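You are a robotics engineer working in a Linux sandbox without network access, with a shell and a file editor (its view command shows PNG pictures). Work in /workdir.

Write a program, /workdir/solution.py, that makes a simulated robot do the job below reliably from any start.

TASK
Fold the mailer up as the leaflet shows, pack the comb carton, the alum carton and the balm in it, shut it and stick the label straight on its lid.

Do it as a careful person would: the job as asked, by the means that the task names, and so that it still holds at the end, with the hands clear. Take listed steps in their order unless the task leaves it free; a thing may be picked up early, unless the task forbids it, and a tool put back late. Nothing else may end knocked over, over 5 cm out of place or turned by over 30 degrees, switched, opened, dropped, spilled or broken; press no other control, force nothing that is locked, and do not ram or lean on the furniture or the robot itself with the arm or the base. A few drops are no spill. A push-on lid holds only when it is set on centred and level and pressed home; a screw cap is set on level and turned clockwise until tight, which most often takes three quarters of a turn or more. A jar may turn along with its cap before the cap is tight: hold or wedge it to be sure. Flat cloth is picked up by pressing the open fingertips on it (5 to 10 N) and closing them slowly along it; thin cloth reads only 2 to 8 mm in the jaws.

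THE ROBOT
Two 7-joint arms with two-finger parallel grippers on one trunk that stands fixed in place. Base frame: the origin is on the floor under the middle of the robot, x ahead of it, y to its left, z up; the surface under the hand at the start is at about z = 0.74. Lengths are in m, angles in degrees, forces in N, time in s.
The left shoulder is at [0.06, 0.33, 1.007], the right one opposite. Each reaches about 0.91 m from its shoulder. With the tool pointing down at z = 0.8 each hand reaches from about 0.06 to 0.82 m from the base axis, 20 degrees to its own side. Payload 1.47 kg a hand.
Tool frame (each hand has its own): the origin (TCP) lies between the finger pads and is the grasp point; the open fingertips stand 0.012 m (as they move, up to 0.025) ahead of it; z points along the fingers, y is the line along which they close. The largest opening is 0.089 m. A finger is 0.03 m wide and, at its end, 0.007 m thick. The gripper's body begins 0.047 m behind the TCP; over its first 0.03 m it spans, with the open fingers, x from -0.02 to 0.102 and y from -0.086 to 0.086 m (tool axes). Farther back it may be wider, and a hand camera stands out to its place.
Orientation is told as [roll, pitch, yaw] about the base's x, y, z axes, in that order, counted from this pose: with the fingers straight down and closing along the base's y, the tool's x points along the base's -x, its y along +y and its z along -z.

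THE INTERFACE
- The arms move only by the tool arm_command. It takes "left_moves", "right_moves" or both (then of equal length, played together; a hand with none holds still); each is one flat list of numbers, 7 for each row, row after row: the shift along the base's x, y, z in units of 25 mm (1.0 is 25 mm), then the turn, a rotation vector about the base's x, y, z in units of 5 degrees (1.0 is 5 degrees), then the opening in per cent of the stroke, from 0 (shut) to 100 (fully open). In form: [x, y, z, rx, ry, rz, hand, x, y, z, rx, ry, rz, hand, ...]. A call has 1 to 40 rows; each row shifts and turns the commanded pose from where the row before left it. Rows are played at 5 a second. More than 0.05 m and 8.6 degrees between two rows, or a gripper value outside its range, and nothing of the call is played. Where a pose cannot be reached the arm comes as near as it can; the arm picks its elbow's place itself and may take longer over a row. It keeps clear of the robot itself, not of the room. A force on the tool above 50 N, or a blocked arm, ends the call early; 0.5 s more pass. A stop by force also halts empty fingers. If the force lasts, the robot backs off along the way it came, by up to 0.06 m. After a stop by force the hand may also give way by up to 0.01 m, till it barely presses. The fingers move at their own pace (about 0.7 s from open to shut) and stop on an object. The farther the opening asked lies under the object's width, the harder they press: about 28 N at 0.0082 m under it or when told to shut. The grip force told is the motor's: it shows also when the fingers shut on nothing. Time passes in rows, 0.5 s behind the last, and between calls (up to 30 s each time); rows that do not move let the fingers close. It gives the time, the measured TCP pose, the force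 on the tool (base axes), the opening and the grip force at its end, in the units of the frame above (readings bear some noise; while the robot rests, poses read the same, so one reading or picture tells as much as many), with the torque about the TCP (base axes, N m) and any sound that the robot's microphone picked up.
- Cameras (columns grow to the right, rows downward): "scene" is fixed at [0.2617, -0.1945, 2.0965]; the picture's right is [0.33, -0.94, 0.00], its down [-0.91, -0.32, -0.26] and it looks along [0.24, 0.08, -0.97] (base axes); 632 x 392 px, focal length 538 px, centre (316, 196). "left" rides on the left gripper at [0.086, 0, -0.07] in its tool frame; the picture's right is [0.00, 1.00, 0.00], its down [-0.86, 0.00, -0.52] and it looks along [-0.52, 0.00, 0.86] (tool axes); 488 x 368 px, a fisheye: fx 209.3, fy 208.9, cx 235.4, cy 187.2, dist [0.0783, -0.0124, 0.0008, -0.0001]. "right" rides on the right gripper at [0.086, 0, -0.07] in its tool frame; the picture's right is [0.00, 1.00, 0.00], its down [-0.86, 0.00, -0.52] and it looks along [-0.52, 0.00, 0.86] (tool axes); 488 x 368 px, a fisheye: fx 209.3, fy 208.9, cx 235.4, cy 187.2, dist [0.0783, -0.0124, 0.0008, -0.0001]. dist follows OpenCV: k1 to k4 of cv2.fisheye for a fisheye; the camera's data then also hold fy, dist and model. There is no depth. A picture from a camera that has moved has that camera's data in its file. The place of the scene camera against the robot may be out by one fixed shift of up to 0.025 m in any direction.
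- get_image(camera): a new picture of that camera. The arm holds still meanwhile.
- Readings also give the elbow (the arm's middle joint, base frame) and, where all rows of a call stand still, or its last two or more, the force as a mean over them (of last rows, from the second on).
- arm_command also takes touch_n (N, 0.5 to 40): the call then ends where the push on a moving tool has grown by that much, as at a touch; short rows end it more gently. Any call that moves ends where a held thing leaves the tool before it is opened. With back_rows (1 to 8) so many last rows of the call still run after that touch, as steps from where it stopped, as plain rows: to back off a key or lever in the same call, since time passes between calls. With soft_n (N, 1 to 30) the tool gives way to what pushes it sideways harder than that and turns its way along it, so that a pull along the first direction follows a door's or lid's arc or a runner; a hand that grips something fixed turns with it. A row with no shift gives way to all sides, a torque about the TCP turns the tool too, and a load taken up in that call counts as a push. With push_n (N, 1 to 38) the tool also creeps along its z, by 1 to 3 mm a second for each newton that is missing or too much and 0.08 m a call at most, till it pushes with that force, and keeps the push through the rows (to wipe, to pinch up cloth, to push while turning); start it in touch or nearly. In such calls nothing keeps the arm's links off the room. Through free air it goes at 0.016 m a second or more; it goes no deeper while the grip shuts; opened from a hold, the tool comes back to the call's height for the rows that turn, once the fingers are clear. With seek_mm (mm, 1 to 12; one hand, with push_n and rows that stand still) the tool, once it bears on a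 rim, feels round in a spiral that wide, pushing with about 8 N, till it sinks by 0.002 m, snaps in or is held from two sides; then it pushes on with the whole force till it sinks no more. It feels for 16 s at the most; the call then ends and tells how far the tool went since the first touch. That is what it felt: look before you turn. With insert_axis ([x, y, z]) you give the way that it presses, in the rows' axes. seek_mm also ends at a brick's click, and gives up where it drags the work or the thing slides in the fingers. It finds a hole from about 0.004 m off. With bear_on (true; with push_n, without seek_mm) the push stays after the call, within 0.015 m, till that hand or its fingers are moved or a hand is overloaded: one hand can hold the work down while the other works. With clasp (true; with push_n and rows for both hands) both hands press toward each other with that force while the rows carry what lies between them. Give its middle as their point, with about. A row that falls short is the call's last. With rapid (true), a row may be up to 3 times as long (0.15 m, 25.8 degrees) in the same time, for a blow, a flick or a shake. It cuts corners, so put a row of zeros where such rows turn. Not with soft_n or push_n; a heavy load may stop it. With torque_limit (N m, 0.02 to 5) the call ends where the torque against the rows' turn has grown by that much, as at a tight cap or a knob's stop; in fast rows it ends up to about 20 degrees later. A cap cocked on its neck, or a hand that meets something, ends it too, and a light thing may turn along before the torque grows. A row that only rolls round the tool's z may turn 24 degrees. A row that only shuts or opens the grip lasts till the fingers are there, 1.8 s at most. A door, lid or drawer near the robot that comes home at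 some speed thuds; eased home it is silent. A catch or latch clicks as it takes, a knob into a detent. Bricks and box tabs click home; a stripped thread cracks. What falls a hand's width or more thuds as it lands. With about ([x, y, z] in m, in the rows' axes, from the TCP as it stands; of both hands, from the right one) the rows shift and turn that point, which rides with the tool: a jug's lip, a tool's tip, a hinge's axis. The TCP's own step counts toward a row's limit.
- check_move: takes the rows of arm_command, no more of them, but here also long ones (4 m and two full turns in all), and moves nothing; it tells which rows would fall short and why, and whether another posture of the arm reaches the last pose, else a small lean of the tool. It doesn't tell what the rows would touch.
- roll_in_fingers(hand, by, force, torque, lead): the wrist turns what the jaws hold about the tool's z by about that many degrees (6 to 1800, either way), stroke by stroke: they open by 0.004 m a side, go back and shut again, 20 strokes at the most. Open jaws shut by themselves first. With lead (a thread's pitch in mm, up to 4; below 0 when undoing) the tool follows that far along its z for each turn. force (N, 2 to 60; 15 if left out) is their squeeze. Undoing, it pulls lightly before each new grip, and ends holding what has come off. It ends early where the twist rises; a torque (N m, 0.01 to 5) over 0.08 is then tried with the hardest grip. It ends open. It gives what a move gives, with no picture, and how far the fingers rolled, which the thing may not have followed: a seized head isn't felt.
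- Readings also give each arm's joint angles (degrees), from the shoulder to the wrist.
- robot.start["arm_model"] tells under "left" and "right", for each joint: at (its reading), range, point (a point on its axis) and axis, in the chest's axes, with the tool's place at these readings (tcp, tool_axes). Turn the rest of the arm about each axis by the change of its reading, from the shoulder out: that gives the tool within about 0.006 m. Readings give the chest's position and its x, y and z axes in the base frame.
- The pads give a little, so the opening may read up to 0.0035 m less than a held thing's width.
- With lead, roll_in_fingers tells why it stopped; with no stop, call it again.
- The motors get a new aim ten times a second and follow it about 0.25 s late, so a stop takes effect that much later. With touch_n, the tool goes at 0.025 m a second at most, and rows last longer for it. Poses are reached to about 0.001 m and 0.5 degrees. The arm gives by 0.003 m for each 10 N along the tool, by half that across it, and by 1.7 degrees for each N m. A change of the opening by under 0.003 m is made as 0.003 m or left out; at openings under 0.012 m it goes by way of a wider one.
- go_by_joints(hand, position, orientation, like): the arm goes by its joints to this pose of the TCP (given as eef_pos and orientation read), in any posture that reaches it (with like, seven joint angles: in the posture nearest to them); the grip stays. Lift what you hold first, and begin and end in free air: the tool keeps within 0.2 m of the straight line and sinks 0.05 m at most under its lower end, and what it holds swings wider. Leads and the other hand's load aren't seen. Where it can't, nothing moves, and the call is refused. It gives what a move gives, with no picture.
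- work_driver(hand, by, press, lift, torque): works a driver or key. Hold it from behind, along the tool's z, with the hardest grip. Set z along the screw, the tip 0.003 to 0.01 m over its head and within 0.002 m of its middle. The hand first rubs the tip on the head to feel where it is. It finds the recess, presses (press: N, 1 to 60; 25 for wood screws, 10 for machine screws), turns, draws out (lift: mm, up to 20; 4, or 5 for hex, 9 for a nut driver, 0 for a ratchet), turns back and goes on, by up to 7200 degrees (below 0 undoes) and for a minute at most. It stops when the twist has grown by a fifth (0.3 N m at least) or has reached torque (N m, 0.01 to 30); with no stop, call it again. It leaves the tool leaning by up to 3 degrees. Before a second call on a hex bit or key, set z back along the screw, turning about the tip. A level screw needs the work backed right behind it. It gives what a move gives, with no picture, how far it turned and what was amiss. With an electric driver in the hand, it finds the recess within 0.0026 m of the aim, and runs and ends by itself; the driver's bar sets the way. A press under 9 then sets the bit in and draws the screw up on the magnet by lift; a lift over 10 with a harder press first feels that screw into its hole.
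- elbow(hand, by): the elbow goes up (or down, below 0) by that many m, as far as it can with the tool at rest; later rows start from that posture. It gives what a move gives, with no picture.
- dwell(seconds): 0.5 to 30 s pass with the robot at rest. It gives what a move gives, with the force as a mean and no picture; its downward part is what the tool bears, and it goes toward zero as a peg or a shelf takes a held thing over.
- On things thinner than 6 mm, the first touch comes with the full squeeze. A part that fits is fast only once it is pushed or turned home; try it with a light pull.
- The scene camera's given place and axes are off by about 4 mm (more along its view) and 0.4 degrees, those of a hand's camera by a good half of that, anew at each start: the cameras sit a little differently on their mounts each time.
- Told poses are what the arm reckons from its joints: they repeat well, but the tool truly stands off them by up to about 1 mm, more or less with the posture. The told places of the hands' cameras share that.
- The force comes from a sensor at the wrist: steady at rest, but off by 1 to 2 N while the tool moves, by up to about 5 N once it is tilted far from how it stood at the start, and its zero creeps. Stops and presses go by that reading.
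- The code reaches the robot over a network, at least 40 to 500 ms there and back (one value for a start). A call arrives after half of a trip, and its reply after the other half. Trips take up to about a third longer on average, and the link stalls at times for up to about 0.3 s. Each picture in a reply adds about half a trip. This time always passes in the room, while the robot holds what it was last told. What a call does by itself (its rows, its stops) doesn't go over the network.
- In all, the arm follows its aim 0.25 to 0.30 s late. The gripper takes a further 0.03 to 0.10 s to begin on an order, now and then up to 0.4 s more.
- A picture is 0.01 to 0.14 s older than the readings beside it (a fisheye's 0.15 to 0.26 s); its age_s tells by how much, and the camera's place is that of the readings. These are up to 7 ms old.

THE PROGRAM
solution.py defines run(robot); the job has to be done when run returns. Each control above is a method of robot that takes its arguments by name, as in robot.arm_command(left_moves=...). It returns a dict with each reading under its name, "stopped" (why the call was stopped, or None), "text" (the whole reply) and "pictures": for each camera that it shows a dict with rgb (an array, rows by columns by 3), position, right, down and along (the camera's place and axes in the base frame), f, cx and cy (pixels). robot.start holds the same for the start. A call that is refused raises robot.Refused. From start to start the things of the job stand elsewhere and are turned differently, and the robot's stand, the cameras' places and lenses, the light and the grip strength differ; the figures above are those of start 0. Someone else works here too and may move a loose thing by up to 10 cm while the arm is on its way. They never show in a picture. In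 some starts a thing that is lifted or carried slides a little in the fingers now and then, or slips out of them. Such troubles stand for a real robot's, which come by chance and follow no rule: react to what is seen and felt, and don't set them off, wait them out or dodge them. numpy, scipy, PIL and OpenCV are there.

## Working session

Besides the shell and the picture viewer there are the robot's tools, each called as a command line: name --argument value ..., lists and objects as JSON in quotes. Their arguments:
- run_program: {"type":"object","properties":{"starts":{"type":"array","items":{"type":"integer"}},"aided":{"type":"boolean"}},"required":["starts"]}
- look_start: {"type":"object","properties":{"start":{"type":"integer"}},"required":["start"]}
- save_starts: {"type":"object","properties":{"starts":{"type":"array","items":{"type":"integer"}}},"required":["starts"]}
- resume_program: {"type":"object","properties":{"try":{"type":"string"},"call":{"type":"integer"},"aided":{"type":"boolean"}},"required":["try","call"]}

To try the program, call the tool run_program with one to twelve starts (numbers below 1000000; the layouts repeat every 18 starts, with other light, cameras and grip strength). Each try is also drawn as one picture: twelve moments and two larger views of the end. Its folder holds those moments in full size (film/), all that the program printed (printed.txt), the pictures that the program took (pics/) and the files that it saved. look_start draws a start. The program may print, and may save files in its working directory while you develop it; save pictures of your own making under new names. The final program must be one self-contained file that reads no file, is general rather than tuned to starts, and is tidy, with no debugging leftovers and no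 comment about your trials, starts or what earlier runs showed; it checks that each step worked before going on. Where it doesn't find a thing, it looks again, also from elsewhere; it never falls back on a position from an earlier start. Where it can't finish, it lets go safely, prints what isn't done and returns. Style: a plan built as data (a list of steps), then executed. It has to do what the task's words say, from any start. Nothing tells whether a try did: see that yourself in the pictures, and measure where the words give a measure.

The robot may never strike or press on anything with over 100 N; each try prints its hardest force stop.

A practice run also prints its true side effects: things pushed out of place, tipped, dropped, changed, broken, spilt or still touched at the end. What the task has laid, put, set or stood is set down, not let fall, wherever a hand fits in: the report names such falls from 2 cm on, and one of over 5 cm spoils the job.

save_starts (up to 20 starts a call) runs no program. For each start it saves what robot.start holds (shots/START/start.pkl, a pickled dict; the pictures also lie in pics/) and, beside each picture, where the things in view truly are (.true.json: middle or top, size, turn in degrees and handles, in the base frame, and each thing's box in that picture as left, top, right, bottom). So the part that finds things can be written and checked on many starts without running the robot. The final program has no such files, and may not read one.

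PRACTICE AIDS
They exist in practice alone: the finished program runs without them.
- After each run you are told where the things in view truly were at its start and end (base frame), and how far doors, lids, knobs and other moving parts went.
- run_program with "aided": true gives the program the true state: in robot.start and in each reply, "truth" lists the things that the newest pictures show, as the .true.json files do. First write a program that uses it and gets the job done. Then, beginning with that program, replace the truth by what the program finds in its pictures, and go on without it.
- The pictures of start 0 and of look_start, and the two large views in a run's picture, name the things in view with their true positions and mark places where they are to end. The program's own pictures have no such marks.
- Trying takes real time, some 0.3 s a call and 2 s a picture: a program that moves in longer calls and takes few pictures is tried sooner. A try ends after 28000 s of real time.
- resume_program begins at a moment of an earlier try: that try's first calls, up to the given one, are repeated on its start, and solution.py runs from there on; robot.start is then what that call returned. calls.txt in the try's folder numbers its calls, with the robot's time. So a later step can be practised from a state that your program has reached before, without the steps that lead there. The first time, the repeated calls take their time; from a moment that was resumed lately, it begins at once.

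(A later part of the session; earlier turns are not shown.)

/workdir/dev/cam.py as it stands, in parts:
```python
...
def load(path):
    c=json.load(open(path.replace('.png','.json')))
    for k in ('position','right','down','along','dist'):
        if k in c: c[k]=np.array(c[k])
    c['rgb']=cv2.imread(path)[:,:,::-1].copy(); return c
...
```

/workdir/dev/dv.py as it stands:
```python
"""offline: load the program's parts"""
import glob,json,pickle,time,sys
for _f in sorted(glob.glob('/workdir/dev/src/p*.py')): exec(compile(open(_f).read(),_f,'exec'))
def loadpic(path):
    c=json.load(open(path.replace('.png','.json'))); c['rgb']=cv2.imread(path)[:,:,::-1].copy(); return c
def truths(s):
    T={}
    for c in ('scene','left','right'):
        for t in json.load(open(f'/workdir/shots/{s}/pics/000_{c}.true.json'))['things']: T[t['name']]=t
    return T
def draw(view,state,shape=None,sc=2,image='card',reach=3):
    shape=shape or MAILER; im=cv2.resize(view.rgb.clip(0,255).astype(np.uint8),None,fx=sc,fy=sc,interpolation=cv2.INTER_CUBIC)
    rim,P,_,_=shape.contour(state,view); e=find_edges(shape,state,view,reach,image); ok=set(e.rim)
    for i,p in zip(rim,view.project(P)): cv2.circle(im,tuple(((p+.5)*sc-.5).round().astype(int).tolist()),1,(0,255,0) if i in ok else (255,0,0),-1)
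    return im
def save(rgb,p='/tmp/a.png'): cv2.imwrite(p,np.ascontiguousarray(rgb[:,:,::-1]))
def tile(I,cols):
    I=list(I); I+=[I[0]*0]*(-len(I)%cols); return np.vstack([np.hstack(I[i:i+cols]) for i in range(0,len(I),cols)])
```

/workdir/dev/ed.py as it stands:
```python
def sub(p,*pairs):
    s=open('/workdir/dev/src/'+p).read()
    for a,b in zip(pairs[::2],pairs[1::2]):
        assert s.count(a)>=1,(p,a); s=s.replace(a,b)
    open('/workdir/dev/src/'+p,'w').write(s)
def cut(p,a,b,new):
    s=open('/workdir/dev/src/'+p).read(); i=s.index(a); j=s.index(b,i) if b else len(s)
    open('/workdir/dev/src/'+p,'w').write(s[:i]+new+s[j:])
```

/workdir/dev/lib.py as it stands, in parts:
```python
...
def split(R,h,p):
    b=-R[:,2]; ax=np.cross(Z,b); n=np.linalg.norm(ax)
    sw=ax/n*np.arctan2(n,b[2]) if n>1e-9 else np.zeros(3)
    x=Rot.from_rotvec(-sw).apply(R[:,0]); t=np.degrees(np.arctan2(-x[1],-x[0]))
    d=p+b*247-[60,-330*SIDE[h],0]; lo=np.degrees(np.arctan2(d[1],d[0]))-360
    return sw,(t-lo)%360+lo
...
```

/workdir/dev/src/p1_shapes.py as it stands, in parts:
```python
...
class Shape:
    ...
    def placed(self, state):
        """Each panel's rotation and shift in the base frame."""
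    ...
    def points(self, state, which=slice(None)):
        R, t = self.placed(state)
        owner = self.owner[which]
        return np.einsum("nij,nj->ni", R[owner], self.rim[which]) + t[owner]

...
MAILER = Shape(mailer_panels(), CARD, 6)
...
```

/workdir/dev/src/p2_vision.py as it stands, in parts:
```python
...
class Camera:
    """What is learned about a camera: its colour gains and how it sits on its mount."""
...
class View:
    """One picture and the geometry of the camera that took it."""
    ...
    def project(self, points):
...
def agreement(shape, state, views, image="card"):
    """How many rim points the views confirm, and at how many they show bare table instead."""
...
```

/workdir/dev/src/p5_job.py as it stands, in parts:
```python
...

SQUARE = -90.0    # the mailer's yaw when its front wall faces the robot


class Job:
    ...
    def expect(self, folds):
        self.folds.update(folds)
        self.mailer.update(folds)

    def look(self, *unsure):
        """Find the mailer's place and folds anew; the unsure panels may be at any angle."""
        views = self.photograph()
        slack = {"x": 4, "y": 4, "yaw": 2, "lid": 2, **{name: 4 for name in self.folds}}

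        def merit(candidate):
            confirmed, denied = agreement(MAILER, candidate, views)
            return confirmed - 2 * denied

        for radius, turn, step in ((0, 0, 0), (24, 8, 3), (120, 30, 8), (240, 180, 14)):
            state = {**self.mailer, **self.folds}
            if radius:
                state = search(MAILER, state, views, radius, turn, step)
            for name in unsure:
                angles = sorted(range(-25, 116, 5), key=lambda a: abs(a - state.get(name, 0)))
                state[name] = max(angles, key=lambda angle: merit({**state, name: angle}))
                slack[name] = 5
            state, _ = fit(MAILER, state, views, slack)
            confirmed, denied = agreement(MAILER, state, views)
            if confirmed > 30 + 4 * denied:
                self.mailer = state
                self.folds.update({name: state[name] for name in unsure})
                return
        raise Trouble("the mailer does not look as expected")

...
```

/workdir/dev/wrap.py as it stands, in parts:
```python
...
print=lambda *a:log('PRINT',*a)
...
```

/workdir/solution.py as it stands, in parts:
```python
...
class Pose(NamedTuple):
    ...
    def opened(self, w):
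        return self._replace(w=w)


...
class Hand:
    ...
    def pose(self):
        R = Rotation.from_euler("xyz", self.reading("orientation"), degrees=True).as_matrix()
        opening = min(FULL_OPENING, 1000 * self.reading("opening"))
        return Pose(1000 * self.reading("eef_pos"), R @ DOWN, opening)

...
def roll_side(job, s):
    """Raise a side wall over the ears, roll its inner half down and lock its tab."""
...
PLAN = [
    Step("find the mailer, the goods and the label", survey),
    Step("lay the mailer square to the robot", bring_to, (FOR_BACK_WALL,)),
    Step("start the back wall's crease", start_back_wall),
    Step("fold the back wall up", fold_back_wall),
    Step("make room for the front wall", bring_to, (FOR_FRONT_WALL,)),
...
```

resume_program --try "056_start17" --call 487 --aided true

```text
start 17: the program ran to its end; ended at 841 s after 103 calls; force stops 0; side effects: none; picture: runs/057_start17/film.png
truly, at the start (base frame, m): mailer middle [0.523, 0.006, 0.741], turned -84.0 degrees; comb carton middle [0.725, 0.213, 0.748], turned 43.0 degrees; mailer inside top [0.527, 0.006, 0.743], turned -84.0 degrees; alum carton middle [0.626, 0.296, 0.748], turned 26.0 degrees; balm middle [0.421, 0.208, 0.748], turned -79.0 degrees; label middle [0.534, -0.373, 0.815], turned -97.0 degrees; mailer left inner wall middle [0.505, 0.192, 0.741], turned to -0.0 degrees (shut 90.0, open 0.0); mailer left wall top middle [0.508, 0.157, 0.741], turned to -0.0 degrees (shut 90.0, open 0.0); mailer left outer wall middle [0.512, 0.121, 0.741], turned to -0.0 degrees (shut 90.0, open 0.0); mailer left front ear middle [0.44, 0.097, 0.741], turned to -0.0 degrees (shut 90.0, open 0.0); mailer left back ear middle [0.587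, 0.112, 0.741], turned to 0.0 degrees (shut 90.0, open 0.0); mailer right front ear middle [0.459, -0.1, 0.741], turned to -0.0 degrees (shut 90.0, open 0.0); mailer front wall middle [0.448, -0.002, 0.741], turned to 0.0 degrees (shut 90.0, open 0.0); mailer left lid wing middle [0.662, 0.116, 0.741], turned to 0.0 degrees (shut 90.0, open 0.0); mailer right outer wall middle [0.535, -0.109, 0.741], turned to -0.0 degrees (shut 90.0, open 0.0); mailer right wall top middle [0.539, -0.145, 0.741], turned to -0.0 degrees (shut 90.0, open 0.0)
truly, at the end (base frame, m): mailer middle [0.475, 0.004, 0.741], turned -88.0 degrees; comb carton middle [0.725, 0.213, 0.748], turned 43.0 degrees; mailer inside top [0.479, 0.004, 0.743], turned -88.0 degrees; alum carton middle [0.626, 0.296, 0.748], turned 26.0 degrees; balm middle [0.42, 0.274, 0.748], turned -79.0 degrees; label middle [0.534, -0.373, 0.815], turned -97.0 degrees; mailer left wall top middle [0.472, 0.085, 0.807], turned to 85.3 degrees (shut 90.0, open 0.0); mailer left lid wing middle [0.573, 0.103, 0.83], turned to 0.9 degrees (shut 90.0, open 0.0); mailer right wall top middle [0.478, -0.076, 0.807], turned to 87.7 degrees (shut 90.0, open 0.0); mailer right lid wing middle [0.579, -0.087, 0.83], turned to 1.0 degrees (shut 90.0, open 0.0); mailer left outer wall middle [0.472, 0.088, 0.774], turned to 89.6 degrees (shut 90.0, open 0.0); mailer right outer wall middle [0.478, -0.079, 0.774], turned to 89.6 degrees (shut 90.0, open 0.0); mailer left inner wall middle [0.472, 0.081, 0.775], turned to 94.0 degrees (shut 90.0, open 0.0); mailer right inner wall middle [0.478, -0.072, 0.775], turned to 91.6 degrees (shut 90.0, open 0.0); mailer left back ear middle [0.517, 0.086, 0.778], turned to 89.1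 degrees (shut 90.0, open 0.0); mailer right back ear middle [0.522, -0.074, 0.778], turned to 89.1 degrees (shut 90.0, open 0.0)
truly, parts that move: mailer left inner wall turns from 90 (shut) to 0 (open) degrees: -0 at the start, -0 to 110 on the way, 94 at the end; mailer left wall top turns from 90 (shut) to 0 (open) degrees: -0 at the start, -0.2 to 99.2 on the way, 85.3 at the end; mailer left outer wall turns from 90 (shut) to 0 (open) degrees: -0 at the start, -0 to 90.4 on the way, 89.6 at the end; mailer left front ear turns from 90 (shut) to 0 (open) degrees: -0 at the start, -0 to 90.2 on the way, 89.3 at the end; mailer left back ear turns from 90 (shut) to 0 (open) degrees: 0 at the start, 0 to 90 on the way, 89.1 at the end; mailer right front ear turns from 90 (shut) to 0 (open) degrees: -0 at the start, -0 to 90 on the way, 89.3 at the end; mailer front wall turns from 90 (shut) to 0 (open) degrees: 0 at the start, 0 to 90.1 on the way, 90.1 at the end; mailer left lid wing turns from 90 (shut) to 0 (open) degrees: 0 at the start, 0 to 1.1 on the way, 0.9 at the end
```

```bash
cd /workdir/dev; ./last 1 | grep -v "held thing"
```

```text
# 057_start17
  490 look 176/0 [471,4,-88] err [-0.1,-0.5,-0.1] fw=90/90 bw=57/56 lfe=89/71 lwt=85/86 liw=94/94 rfe=81/80 rbe=74/80
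  490 <12 e @487 [471,4,-88] err [-0.1,-0.5,-0.1]
  500 look 287/0 [472,3,-88] err [0.6,-0.7,-0.4] fw=90/110 lbe=89/90 low=90/91
  518 pinched 9.299999999999999 L[2,0,3] R[-4,-1,-3] [473,4,-88] err [0.3,0.7,-0.3] rfe=89/80 rbe=89/80 row=90/50 rwt=71/55 riw=109/50
   heard click at 522
  533 look 209/0 [474,4,-88] err [0.6,-0.7,-0.1] row=90/70 rwt=83/86 riw=96/94
  NEED 533 the side wall did not lock < <module>:74 run:1730 carry_out:1626 roll_side:1322
     l [427,46,794] [0,-15,-88] F [0,-1,2] w 2.8 q [30,12,6,137,27,24,103]
     r [454,-192,1014] [0,-15,90] F [0,0,0] w 0.0 q [13,-14,-1,126,16,66,96]
     ['taken']
PRINT Trying to roll and lock the right side: the side wall did not lock.
  544 look 279/1 [472,4,-88] err [-0.8,-0.5,0.1] row=90/68
  549 look 231/1 [474,5,-88] err [0.8,-0.4,0.1] fw=90/109 row=90/71
  557 look 214/0 [476,4,-88] err [1.1,-0.6,0.0] row=90/71
  564 pinched 9.6 L[0,-1,4] R[-2,-1,-6] [476,4,-88] err [1.1,1.4,0.0] row=90/71 rwt=84/55 riw=97/50
  579 look 214/0 [476,4,-88] err [1.4,-0.4,0.1] row=90/70
  NEED 579 the side wall did not lock < <module>:74 run:1730 carry_out:1626 roll_side:1322
     l [430,48,795] [0,-15,-88] F [0,0,6] w 2.8 q [30,12,5,136,28,24,102]
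     r [456,-191,1014] [0,-15,90] F [0,0,0] w 0.0 q [12,-14,0,125,16,66,96]
     ['taken']
PRINT Trying to roll and lock the right side: the side wall did not lock.
  590 look 296/0 [475,4,-88] err [-0.4,-0.3,0.1] row=90/68
  590 <13 roll_side @490 [475,4,-88] err [-0.4,-0.3,0.1] row=90/68 rwt=88/86 riw=92/94
FAILED 13 roll and lock the right side
```

```bash
cd /workdir/dev; ls ../runs/057_start17/pics | head -8; cat >> dv.py <<'E'
def looks(run):
    d=glob.glob(f'/workdir/runs/{run}*')[0]; L=pickle.load(open(d+'/dev.pkl','rb'))['looks']; J={}
    for f in sorted(glob.glob(d+'/pics/*t.json')): J.setdefault(tuple(np.round(1000*np.array(json.load(open(f))['position']),1)),[]).append(f)
    for l in L:
        V=[]
        for e,n in zip(l['eyes'],('left','right')):
            c=Camera.__new__(Camera); c.__dict__.update(l['cameras'][n]); F=J[tuple(np.round(e,1))]; f=F[min(l.setdefault('k',0),len(F)-1)] if len(F)==1 else min(F,key=lambda f:abs(_callof(d,f)-l['n']))
            V.append(View(loadpic(f.replace('.json','.png')),c))
        yield l,V
def _callof(d,f,_c={}):
    if d not in _c:
        N=[int(x.split()[0]) for x in open(d+'/calls.txt') if 'get_image' in x]; P=sorted(x for x in glob.glob(d+'/pics/*.json') if not x.split('/')[-1].startswith('000') and 'true' not in x); _c[d]=dict(zip(P[::-1],N[::-1]))
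    return _c[d].get(f,0)
_N={'front':'mailer front wall','back':'mailer back wall','lid':'mailer lid','flap':'mailer tuck flap'}
for _s,_w in ((-1,'left'),(1,'right')):
    for _k,_n in (('front ear','front ear'),('back ear','back ear'),('wing','lid wing'),('outer','outer wall'),('top','wall top'),('inner','inner wall')): _N[_k,_s]=f'mailer {_w} {_n}'
def true_of(l,k): t=l['T'].get(_N[k]); return t and round(t['now'])
E
cat > s/t.py <<'E'
from dv import *
def cover(shape,state,view):
    R,t=shape.placed(state); mask=np.zeros(view.rgb.shape[:2],np.uint8); px=view.project(shape.points(state))
    for k in range(len(shape.panels)):
        cv2.fillConvexPoly(mask,cv2.convexHull((px[shape.owner==k]*16).astype(np.int32)),1,shift=4)
    return view.images['card'].clip(-1,1)[mask>0].sum()
for run in ('054','056','057'):
  for l,V in looks(run):
    for k in l['args']:
        st=l['after']; A=list(range(-20,116,10)); m=[]; c=[]
        for a in A:
            x=agreement(MAILER,{**st,k:a},V); m.append(x[0]-2*x[1]); c.append(sum(cover(MAILER,{**st,k:a},v) for v in V)/10)
        print(run,l['n'],k,'T',true_of(l,k),'est',round(st[k]),'exp',round(l['folds'].get(k,0)),'\n   e',*(np.array(m)-max(m)),'\n   c',*np.round(np.array(c)-max(c)).astype(int))
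E
./py s/t.py
```

```text
539_right.json
539_right.png
541_left.json
541_left.png
542_right.json
542_right.png
552_left.json
552_left.png
054 325 back T 58 est 57 exp 57 
   e -140 -155 -159 -130 -116 -105 -88 -49 0 -76 -72 -67 -50 -59 
   c -2364 -1816 -1679 -1298 -917 -601 -342 -116 0 -320 -808 -1468 -2365 -3963
054 325 front T 70 est 72 exp 73 
   e -103 -110 -110 -112 -109 -108 -110 -108 -89 -18 0 -11 -13 -18 
   c -1923 -1630 -1329 -1027 -731 -471 -289 -146 -45 0 -37 -179 -515 -1191
054 336 ('back ear', 1) T 74 est 80 exp 82 
   e -36 -34 -32 -32 -31 -29 -24 -23 -19 -1 0 0 0 0 
   c -217 -214 -192 -167 -140 -112 -84 -55 -27 -2 0 0 -2 -5
054 345 front T 70 est 71 exp 72 
   e -127 -186 -204 -148 -107 -114 -139 -136 -202 0 -52 -89 -90 -74 
   c -415 -539 -660 -702 -674 -639 -593 -509 -331 0 -236 -744 -1015 -1124
054 366 ('front ear', 1) T 81 est 80 exp 82 
   e -73 -88 -39 -21 -11 -9 -1 -1 -1 0 0 0 0 0 
   c -101 -86 -61 -32 -11 -3 -1 -1 -1 0 0 0 0 -1
054 387 back T 57 est 57 exp 57 
   e -231 -212 -203 -151 -135 -128 -110 -55 0 -94 -97 -62 -47 -57 
   c -2280 -2265 -1957 -1487 -1020 -652 -364 -116 0 -457 -975 -1528 -2126 -2737
054 387 front T 71 est 72 exp 90 
   e -158 -165 -141 -135 -129 -124 -116 -113 -78 0 -13 -16 -19 -22 
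   c -1395 -1238 -1057 -853 -660 -501 -352 -210 -75 0 -139 -377 -724 -1109
054 398 ('back ear', -1) T 75 est 80 exp 82 
   e -53 -49 -47 -45 -42 -40 -35 -32 -18 0 0 0 0 -4 
   c -261 -260 -238 -205 -167 -127 -90 -56 -25 0 0 0 -1 -8
054 407 front T 71 est 71 exp 72 
   e -152 -213 -217 -205 -148 -144 -131 -188 -195 0 -48 -82 -75 -73 
   c -440 -535 -614 -660 -650 -608 -551 -452 -261 0 -238 -649 -895 -1003
054 427 ('front ear', -1) T 85 est 70 exp 82 
   e -56 -53 -38 -20 -11 -9 -1 -1 -1 0 0 0 0 0 
   c -70 -60 -44 -17 -4 0 -1 -2 -2 -3 -3 -3 -3 -3
054 450 ('outer', -1) T None est 51 exp 90 
   e -85 -89 -85 -84 -108 -74 -63 0 -21 -16 -17 -20 -21 -20 
   c -165 -149 -138 -122 -100 -72 -39 0 -15 -14 -14 -16 -19 -18
056 452 ('outer', -1) T 50 est 49 exp 50 
   e -104 -98 -91 -86 -81 -76 -69 0 -23 -23 -28 -28 -29 -29 
   c -169 -164 -151 -129 -104 -71 -36 0 -20 -20 -21 -24 -28 -32
056 457 front T 71 est 72 exp 90 
   e -239 -225 -204 -196 -190 -182 -165 -165 -159 0 -33 -42 -42 -40 
   c -484 -522 -540 -546 -528 -479 -406 -304 -162 0 -134 -357 -376 -378
056 487 ('outer', -1) T None est 73 exp 90 
   e -128 -100 -94 -94 -120 -94 -92 -79 -8 0 -5 -8 -8 -9 
   c -196 -179 -166 -149 -127 -102 -69 -33 -7 -2 0 -2 -6 -6
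056 498 ('outer', -1) T 90 est 90 exp 73 
   e -121 -93 -91 -87 -111 -91 -97 -88 -17 0 -3 0 -6 -6 
   c -186 -180 -168 -147 -126 -101 -69 -33 -12 -9 -5 0 -2 -6
057 500 front T 90 est 110 exp 90 
   e -270 -258 -247 -240 -237 -233 -221 -213 -211 -174 -157 0 -5 -3 
   c -727 -793 -843 -871 -870 -840 -773 -668 -525 -345 -177 0 -1 -1
057 533 ('outer', 1) T 90 est 70 exp 90 
   e -95 -97 -91 -91 -119 -89 -85 -76 0 -1 -7 -10 -9 -7 
   c -228 -213 -197 -179 -152 -119 -81 -40 -6 -1 0 -1 -10 -14
057 544 ('outer', 1) T 90 est 68 exp 70 
   e -99 -101 -95 -95 -119 -94 -91 -80 0 0 -2 -6 -10 -13 
   c -197 -190 -179 -158 -132 -104 -70 -32 -7 -4 -2 0 -3 -7
057 549 front T 90 est 109 exp 90 
   e -280 -266 -255 -245 -239 -231 -224 -231 -202 -172 -164 0 -13 -13 
   c -720 -786 -836 -864 -865 -836 -770 -669 -523 -349 -184 0 -2 -2
057 579 ('outer', 1) T 90 est 70 exp 90 
   e -96 -100 -96 -96 -100 -94 -90 -79 -3 0 -5 -8 -7 -8 
   c -224 -209 -194 -175 -149 -117 -80 -39 -6 -1 0 -1 -7 -10
057 590 ('outer', 1) T 90 est 68 exp 70 
   e -100 -100 -94 -94 -118 -94 -90 -81 -9 0 -2 -6 -11 -12 
   c -196 -190 -176 -155 -131 -103 -70 -32 -6 -4 -2 0 -3 -7
```

```bash
cd /workdir/dev; python - <<'E'
from ed import *
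sub('p5_job.py','''                angles = sorted(range(-25, 116, 5), key=lambda a: abs(a - state.get(name, 0)))
                state[name] = max(angles, key=lambda angle: merit({**state, name: angle}))
''','''                likely = state.get(name, 0)
                angles = SIDE_RESTS if "outer" in name else (*range(-25, 91, 5), likely)
                state[name] = max(angles, key=lambda angle: (
                    merit({**state, name: angle}) - min(8, abs(angle - likely) / 3)))
''','''SQUARE = -90.0    # the mailer's yaw when its front wall faces the robot
''','''SQUARE = -90.0              # the mailer's yaw when its front wall faces the robot
SIDE_RESTS = (0, 50, 90)    # a side wall lies flat, has sprung back or is locked
''')
E
cat > s/e1.py <<'E'
def e(job,s):
    global done
    if not done:
        done=1
        for h in job.hands.values(): h.holds=None; h.aim=h.pose.opened(0)
        job.expect({("outer",1):89}); job.look()
    roll_side(job,s)
done=0
PLAN[13]=PLAN[13]._replace(action=e)
E
./mk run=057_start17 first=13 tries=2 exp=s/e1.py; sed -i 's/^OFFSET=490/OFFSET=590/' ../solution.py
```

```text
resume 057_start17 490
```

resume_program --try "057_start17" --call 590 --aided true

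```text
start 17: the program ran to its end; ended at 1251 s after 283 calls; force stops 0; side effects: none; picture: runs/058_start17/film.png
truly, at the start (base frame, m): mailer middle [0.523, 0.006, 0.741], turned -84.0 degrees; comb carton middle [0.725, 0.213, 0.748], turned 43.0 degrees; mailer inside top [0.527, 0.006, 0.743], turned -84.0 degrees; alum carton middle [0.626, 0.296, 0.748], turned 26.0 degrees; balm middle [0.421, 0.208, 0.748], turned -79.0 degrees; label middle [0.534, -0.373, 0.815], turned -97.0 degrees; mailer left inner wall middle [0.505, 0.192, 0.741], turned to -0.0 degrees (shut 90.0, open 0.0); mailer left wall top middle [0.508, 0.157, 0.741], turned to -0.0 degrees (shut 90.0, open 0.0); mailer left outer wall middle [0.512, 0.121, 0.741], turned to -0.0 degrees (shut 90.0, open 0.0); mailer left front ear middle [0.44, 0.097, 0.741], turned to -0.0 degrees (shut 90.0, open 0.0); mailer left back ear middle [0.587, 0.112, 0.741], turned to 0.0 degrees (shut 90.0, open 0.0); mailer right front ear middle [0.459, -0.1, 0.741], turned to -0.0 degrees (shut 90.0, open 0.0); mailer front wall middle [0.448, -0.002, 0.741], turned to 0.0 degrees (shut 90.0, open 0.0); mailer left lid wing middle [0.662, 0.116, 0.741], turned to 0.0 degrees (shut 90.0, open 0.0); mailer right outer wall middle [0.535, -0.109, 0.741], turned to -0.0 degrees (shut 90.0, open 0.0); mailer right wall top middle [0.539, -0.145, 0.741], turned to -0.0 degrees (shut 90.0, open 0.0)
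truly, at the end (base frame, m): mailer middle [0.449, 0.001, 0.741], turned -97.0 degrees; comb carton middle [0.429, 0.007, 0.751], turned 91.0 degrees; mailer inside top [0.453, 0.0, 0.743], turned -97.0 degrees; alum carton middle [0.464, 0.047, 0.76], turned -2.0 degrees; balm middle [0.442, -0.023, 0.766], turned 100.0 degrees; label middle [0.534, -0.373, 0.815], turned -97.0 degrees; mailer right lid wing middle [0.453, -0.095, 0.835], turned to -2.2 degrees (shut 90.0, open 0.0); mailer left lid wing middle [0.482, 0.09, 0.843], turned to -31.4 degrees (shut 90.0, open 0.0); mailer right wall top middle [0.44, -0.079, 0.806], turned to 94.9 degrees (shut 90.0, open 0.0); mailer left wall top middle [0.458, 0.081, 0.807], turned to 87.7 degrees (shut 90.0, open 0.0); mailer tuck flap middle [0.407, 0.006, 0.852], turned to 70.4 degrees (shut 90.0, open 0.0); mailer right outer wall middle [0.44, -0.082, 0.774], turned to 89.6 degrees (shut 90.0, open 0.0); mailer lid middle [0.462, -0.001, 0.836], turned to 45.8 degrees (shut 90.0, open 0.0); mailer left outer wall middle [0.459, 0.084, 0.774], turned to 89.6 degrees (shut 90.0, open 0.0); mailer front wall middle [0.406, 0.006, 0.774], turned to 90.8 degrees (shut 90.0, open 0.0); mailer back wall middle [0.492, -0.004, 0.774], turned to 90.2 degrees (shut 90.0, open 0.0)
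truly, parts that move: mailer left inner wall turns from 90 (shut) to 0 (open) degrees: -0 at the start, -0 to 94 on the way, 91.6 at the end; mailer left wall top turns from 90 (shut) to 0 (open) degrees: -0 at the start, -0 to 87.7 on the way, 87.7 at the end; mailer left outer wall turns from 90 (shut) to 0 (open) degrees: -0 at the start, -0 to 90.4 on the way, 89.6 at the end; mailer left front ear turns from 90 (shut) to 0 (open) degrees: -0 at the start, -0 to 89.3 on the way, 89.3 at the end; mailer left back ear turns from 90 (shut) to 0 (open) degrees: 0 at the start, 0 to 90.3 on the way, 89.3 at the end; mailer right front ear turns from 90 (shut) to 0 (open) degrees: -0 at the start, -0 to 90.1 on the way, 89.3 at the end; mailer front wall turns from 90 (shut) to 0 (open) degrees: 0 at the start, 0 to 91.2 on the way, 90.8 at the end; mailer left lid wing turns from 90 (shut) to 0 (open) degrees: 0 at the start, -60.4 to 2 on the way, -31.4 at the end
```

```bash
cd /workdir/dev; ./last 1 | grep -v "held thing"
```

```text
# 058_start17
  593 look 287/0 [475,4,-88] err [-0.4,-0.5,0.2] lbe=89/90 low=90/91 lwt=85/86 liw=94/94 rfe=89/89 rbe=89/89 row=90/88 rwt=88/86 riw=92/94
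  593 <13 e @590 [475,4,-88] err [-0.4,-0.5,0.2]
  598 look 246/0 [476,4,-88] err [1.1,-0.1,0.1] fw=90/90 bw=57/57
  621 <14 stand_back_wall @593 [477,4,-88] err [0.0,-1.0,-0.0]
  627 look 155/0 [477,4,-88] err [0.1,-0.6,0.1] bw=90/90
  658 <15 pack @621 [478,5,-88] err [-2.6,-1.0,2.1] lfe=89/89
  684 <16 pack @658 [482,6,-90] err [1.4,-0.1,0.0]
  704 <17 pack @684 [483,6,-90] err [1.6,0.0,0.0]
  734 look 142/0 [483,6,-90] err [0.2,-0.7,0.0] tf=63/66
  734 <18 crease_flap @704 [483,6,-90] err [0.2,-0.7,0.0]
  749 look 110/2 [458,13,-72] err [-0.4,0.5,-0.7] llw=2/100
  749 <19 crease_wing @734 [458,13,-72] err [-0.4,0.5,-0.7] llw=2/100
  761 look 151/0 [458,13,-71] err [0.4,-0.3,-0.4] llw=2/100
  774 look 90/9 [459,12,-72] err [1.6,-0.2,-0.1] llw=1/100 tilt4
  779 look 90/13 [455,11,-74] err [-1.2,-0.3,-0.5] l=3/0 llw=2/100 tilt5
  788 look 109/0 [430,7,-89] err [1.1,-0.7,0.9] llw=-1/100 rlw=17/100
  788 <20 crease_wing @749 [430,7,-89] err [1.1,-0.7,0.9] llw=-1/100 rlw=17/100
  796 look 126/1 [430,7,-89] err [0.9,-1.1,0.7] llw=-1/100 rlw=17/100
  815 look 153/0 [435,5,-92] err [0.1,0.3,0.1] l=44/32 tf=70/89 llw=-31/100 rlw=-2/100 rwt=95/86 riw=84/94
  NEED 815 the lid sprang open < <module>:74 run:1733 carry_out:1629 shut_lid:1516
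     l [409,203,1013] [0,-15,-90] F [0,0,0] w 0.0 q [12,-23,0,134,16,68,96]
     r [410,-190,1014] [0,-15,90] F [0,0,0] w 0.0 q [13,-23,1,133,16,67,98]
     ['taken']
PRINT Trying to shut the lid: the lid sprang open.
  824 look 159/0 [435,5,-92] err [0.0,-0.1,0.1] l=44/33 tf=70/89 llw=-31/100 rlw=-2/100
  829 look 121/0 [435,5,-92] err [0.3,-0.4,0.1] l=44/33 tf=70/86 llw=-31/100 rlw=-2/100
  840 look 99/1 [440,0,-97] err [0.9,-0.6,-0.3] l=44/32 tf=70/88 llw=-15/100
  845 look 99/2 [440,0,-97] err [0.3,-0.9,-0.4] l=44/33 tf=70/88 llw=-15/100 rlw=-2/100
  864 look 127/0 [449,0,-97] err [0.3,-0.8,0.4] l=46/23 tf=70/88 llw=-31/100 rlw=-2/100
  NEED 864 the lid sprang open < <module>:74 run:1733 carry_out:1629 shut_lid:1516
     l [420,197,1013] [0,-15,-90] F [0,0,0] w 0.0 q [10,-21,2,132,17,67,96]
     r [421,-196,1014] [0,-15,90] F [0,0,0] w 0.0 q [12,-21,0,132,16,67,96]
     ['taken']
PRINT Trying to shut the lid: the lid sprang open.
  873 look 132/12 [449,0,-97] err [0.2,-0.6,0.2] l=46/17 tf=70/88 llw=-31/100 rlw=-2/100
  873 <21 shut_lid @788 [449,0,-97] err [0.2,-0.6,0.2] l=46/17 tf=70/88 llw=-31/100 lwt=88/86 liw=92/94 rlw=-2/100
FAILED 21 shut the lid
```

```bash
cd /workdir/dev; cat st6.py | cut -c1-260; awk '$1>=733 && $1<=750' ../runs/058_start17/calls.txt | tr '\n' ';'; ls ../runs/058_start17/pics | awk -F_ '$1>=730 && $1<=750' | grep png | tr '\n' ' '
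```

```text
def Wflap(s,t,w=0,u=54):
    G=Hinge([s*u,43.5,150.1],Z,-Y); return O.W(G.at(t,40,0),tool([s,0,0],-G.along(t)),w)
def flap(b,s=-1):
    h=H[s>0]; M=b.frame(); W=lambda *a:M.T(Wflap(s,*a))
    b.fly(h,(M.P([s*200,0,230]),M.R@tool([s*.5,0,.86],[s,0,0]),40),1000); b.go(h,W(0,40,150)); b.say(); b.go(h,W(0,40)); b.grip(h,0); b.st(f'grip {b.gap(h)}')
    for a,c in ((0,45),(45,90),(90,128)): b.go(h,*[W(t) for t in span(a,c,8)],STILL); b.st(f'{c}')
    b.go(h,*[W(t) for t in span(128,70,8)]); b.grip(h,40); b.st('open'); b.go(h,W(70,40,150)); b.st('out','scene')
    b.go(h,(M.P([s*200,0,230]),M.R@tool([s*.5,0,.86],[s,0,0]),0))
def Wwing(s,t):
    R=ori(s,38,0,-90); G=Hinge([s*72.2,43.5,106],s*X,-Y); y=np.sign(R[1,1])
    if t<=60: return blade(R,G.at(t,38)+[0,0,-4],G.into(t))
    p=G.at(t,np.interp(t,[60,110,150],[40,36,30]),1.5); k=np.interp(t,[60,100],[7,0])
    w=max(0,np.interp(t,[150,180],[48,45])-p[1]-k)
    return O.W(p,R,w,(15,-y*(w/2+k),0))
def wing(b,s):
    h=H[s>0]; M=b.frame(); W=lambda t:M.T(Wwing(s,t)); p=lifted(W(-20),M.R@[0,8,0])
    b.fly(h,lifted(p,M.R@[s*70,0,30]),1000); b.go(h,p); b.st('behind')
    for A in (span(-20,60,10),[61],span(61,110,8),span(110,150,8),span(150,175,8)): b.go(h,*[W(t) for t in A],STILL); b.st(f'{A[-1]} w{b.gap(h):.0f}')
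    b.grip(h,0); b.st(f'pinch {b.gap(h)}')
    b.go(h,*[W(t) for t in span(170,66,12)]); b.by(h,M.R@[s*70,0,30]); b.st('rel',h)
def wings(b):
    hold(b,1); flap(b); wing(b,-1); unhold(b,1); b.st('','scene'); hold(b,-1); wing(b,1)
def Wtuck(s,lam,phi,w=36):
    L=Hinge([s*10,42,65.5],Z,-Y); F=Hinge(L.at(lam,83.5,0),L.along(lam),L.into(lam))
    th=np.interp(lam,[0,58],[-18,18]); R=tool([0,-sind(th),cosd(th)],[s,0,0]); d=np.array([0,cosd(th),sind(th)]); n=L.into(lam)
    a=min(40,((L.at(lam,0)-F.at(phi,0)-d*w)@n)/(F.along(phi)@n)) if phi>110 else 38
    return O.W(F.at(phi,a)+d*(w+np.interp(phi,[90,122],[12,0]))/2,R,w+np.interp(phi,[90,122],[12,0]))
def Wshut(s,lam,r):
    L=Hinge([s*10,42,65.5],Z,-Y); th=np.interp(lam,[60,80],[18,0]); R=tool([0,-sind(th),cosd(th)],[s,0,0]); w=66
    return O.W(L.at(lam,r)-np.array([0,cosd(th),sind(th)])*w/2,R,w)
def tuck(b,s=1):
    h=H[s>0]; M=b.frame(); W=lambda *a:M.T(Wtuck(s,*a))
    b.fly(h,lifted(W(0,60),[0,0,25]),1010); b.go(h,*[W(0,p) for p in span(60,105)],STILL); b.st('105')
    b.go(h,*[W(0,p) for p in span(105,124)],STILL); b.st('116'); probe(b,h)
    for a,c in ((0,20),(20,40),(40,50),(50,59)): b.go(h,*[W(t,124) for t in span(a,c,3)],STILL); b.st(f'{c}'); probe(b,h)
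    W=lambda t:M.T(Wshut(s,t,42))
    for a,c in ((60,61),(61,72),(72,82),(82,90)): b.go(h,*[W(t) for t in span(a,c,3)],STILL); b.st(f'{c}')
    b.by(h,[0,0,25],step=5); b.st('up'); b.go(h,M.W([0,-25,90],tool(Z,[s,0,0]),0)); b.go(h,M.W([0,-25,72],tool(Z,[s,0,0]),0),step=5); b.go(h,*[STILL]*8,push_n=10); b.st(f'pressed {np.round(M.inv(b.tip(h)),1)}')
    b.leave(h,[0,0,40]); b.st('off'); unhold(b,-s); b.last=b.r.dwell(seconds=5); b.st('end',h,'scene')

def probe(b,h):
    M=b.frame(); w=b.gap(h); R=b.ori(h); y=np.sign((M.R.T@R)[1,1])
    A,B=[M.inv(b.tip(h,(0,k*y*w/2,0))) for k in (-1,1)]; lam,phi=b.ang('l'),b.ang('tf')
    L=Hinge([0,43.5,66.6],Z,-Y); F=Hinge(L.at(lam,83.5,0),L.along(lam),L.into(lam))
    log(f'   w={w:.1f}/{b.w[h]:.1f} err',np.round(M.R.T@(b.pos(h)-b.p[h]),1),'A gap',round((F.at(phi,0)-A)@F.into(phi),1),'B gap',round((L.at(lam,0)-B)@L.into(lam),1),lam,phi,b.last[h+'_gripper_force'],np.round(M.inv(np.array(b.T[NAMES['tf']]['pivot'])*1000)-F
def tuck2(b,s=1):
    h=H[s>0]; M=b.frame(); W=lambda *a:M.T(Wtuck(s,*a))
    b.fly(h,lifted(W(0,60),[0,0,25]),1010); b.go(h,*[W(0,p) for p in span(60,105)],STILL); b.st('105'); probe(b,h)
    b.go(h,*[W(0,p) for p in span(105,118)],STILL); b.st('118'); probe(b,h)
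    for a,c in ((0,20),(20,40),(40,46),(46,52),(52,57)): b.go(h,*[W(t,118) for t in span(a,c,3)],STILL); b.st(f'{c}'); probe(b,h)
    b.pic(h); b.pic(H[s<0])
733 1044.0 s get_image;734 1047.3 s go_by_joints;735 1048.2 s arm_command;736 1053.2 s go_by_joints;737 1054.7 s arm_command;738 1055.8 s dwell;739 1055.9 s get_image;740 1056.2 s get_image;741 1057.9 s arm_command;742 1065.1 s arm_command;743 1066.2 s arm_command;744 1068.8 s arm_command;745 1070.0 s arm_command;746 1071.2 s dwell;747 1071.3 s get_image;748 1071.5 s get_image;749 1075.7 s arm_command;750 1076.8 s arm_command;737_left.png 738_right.png 744_left.png 749_left.png 
```

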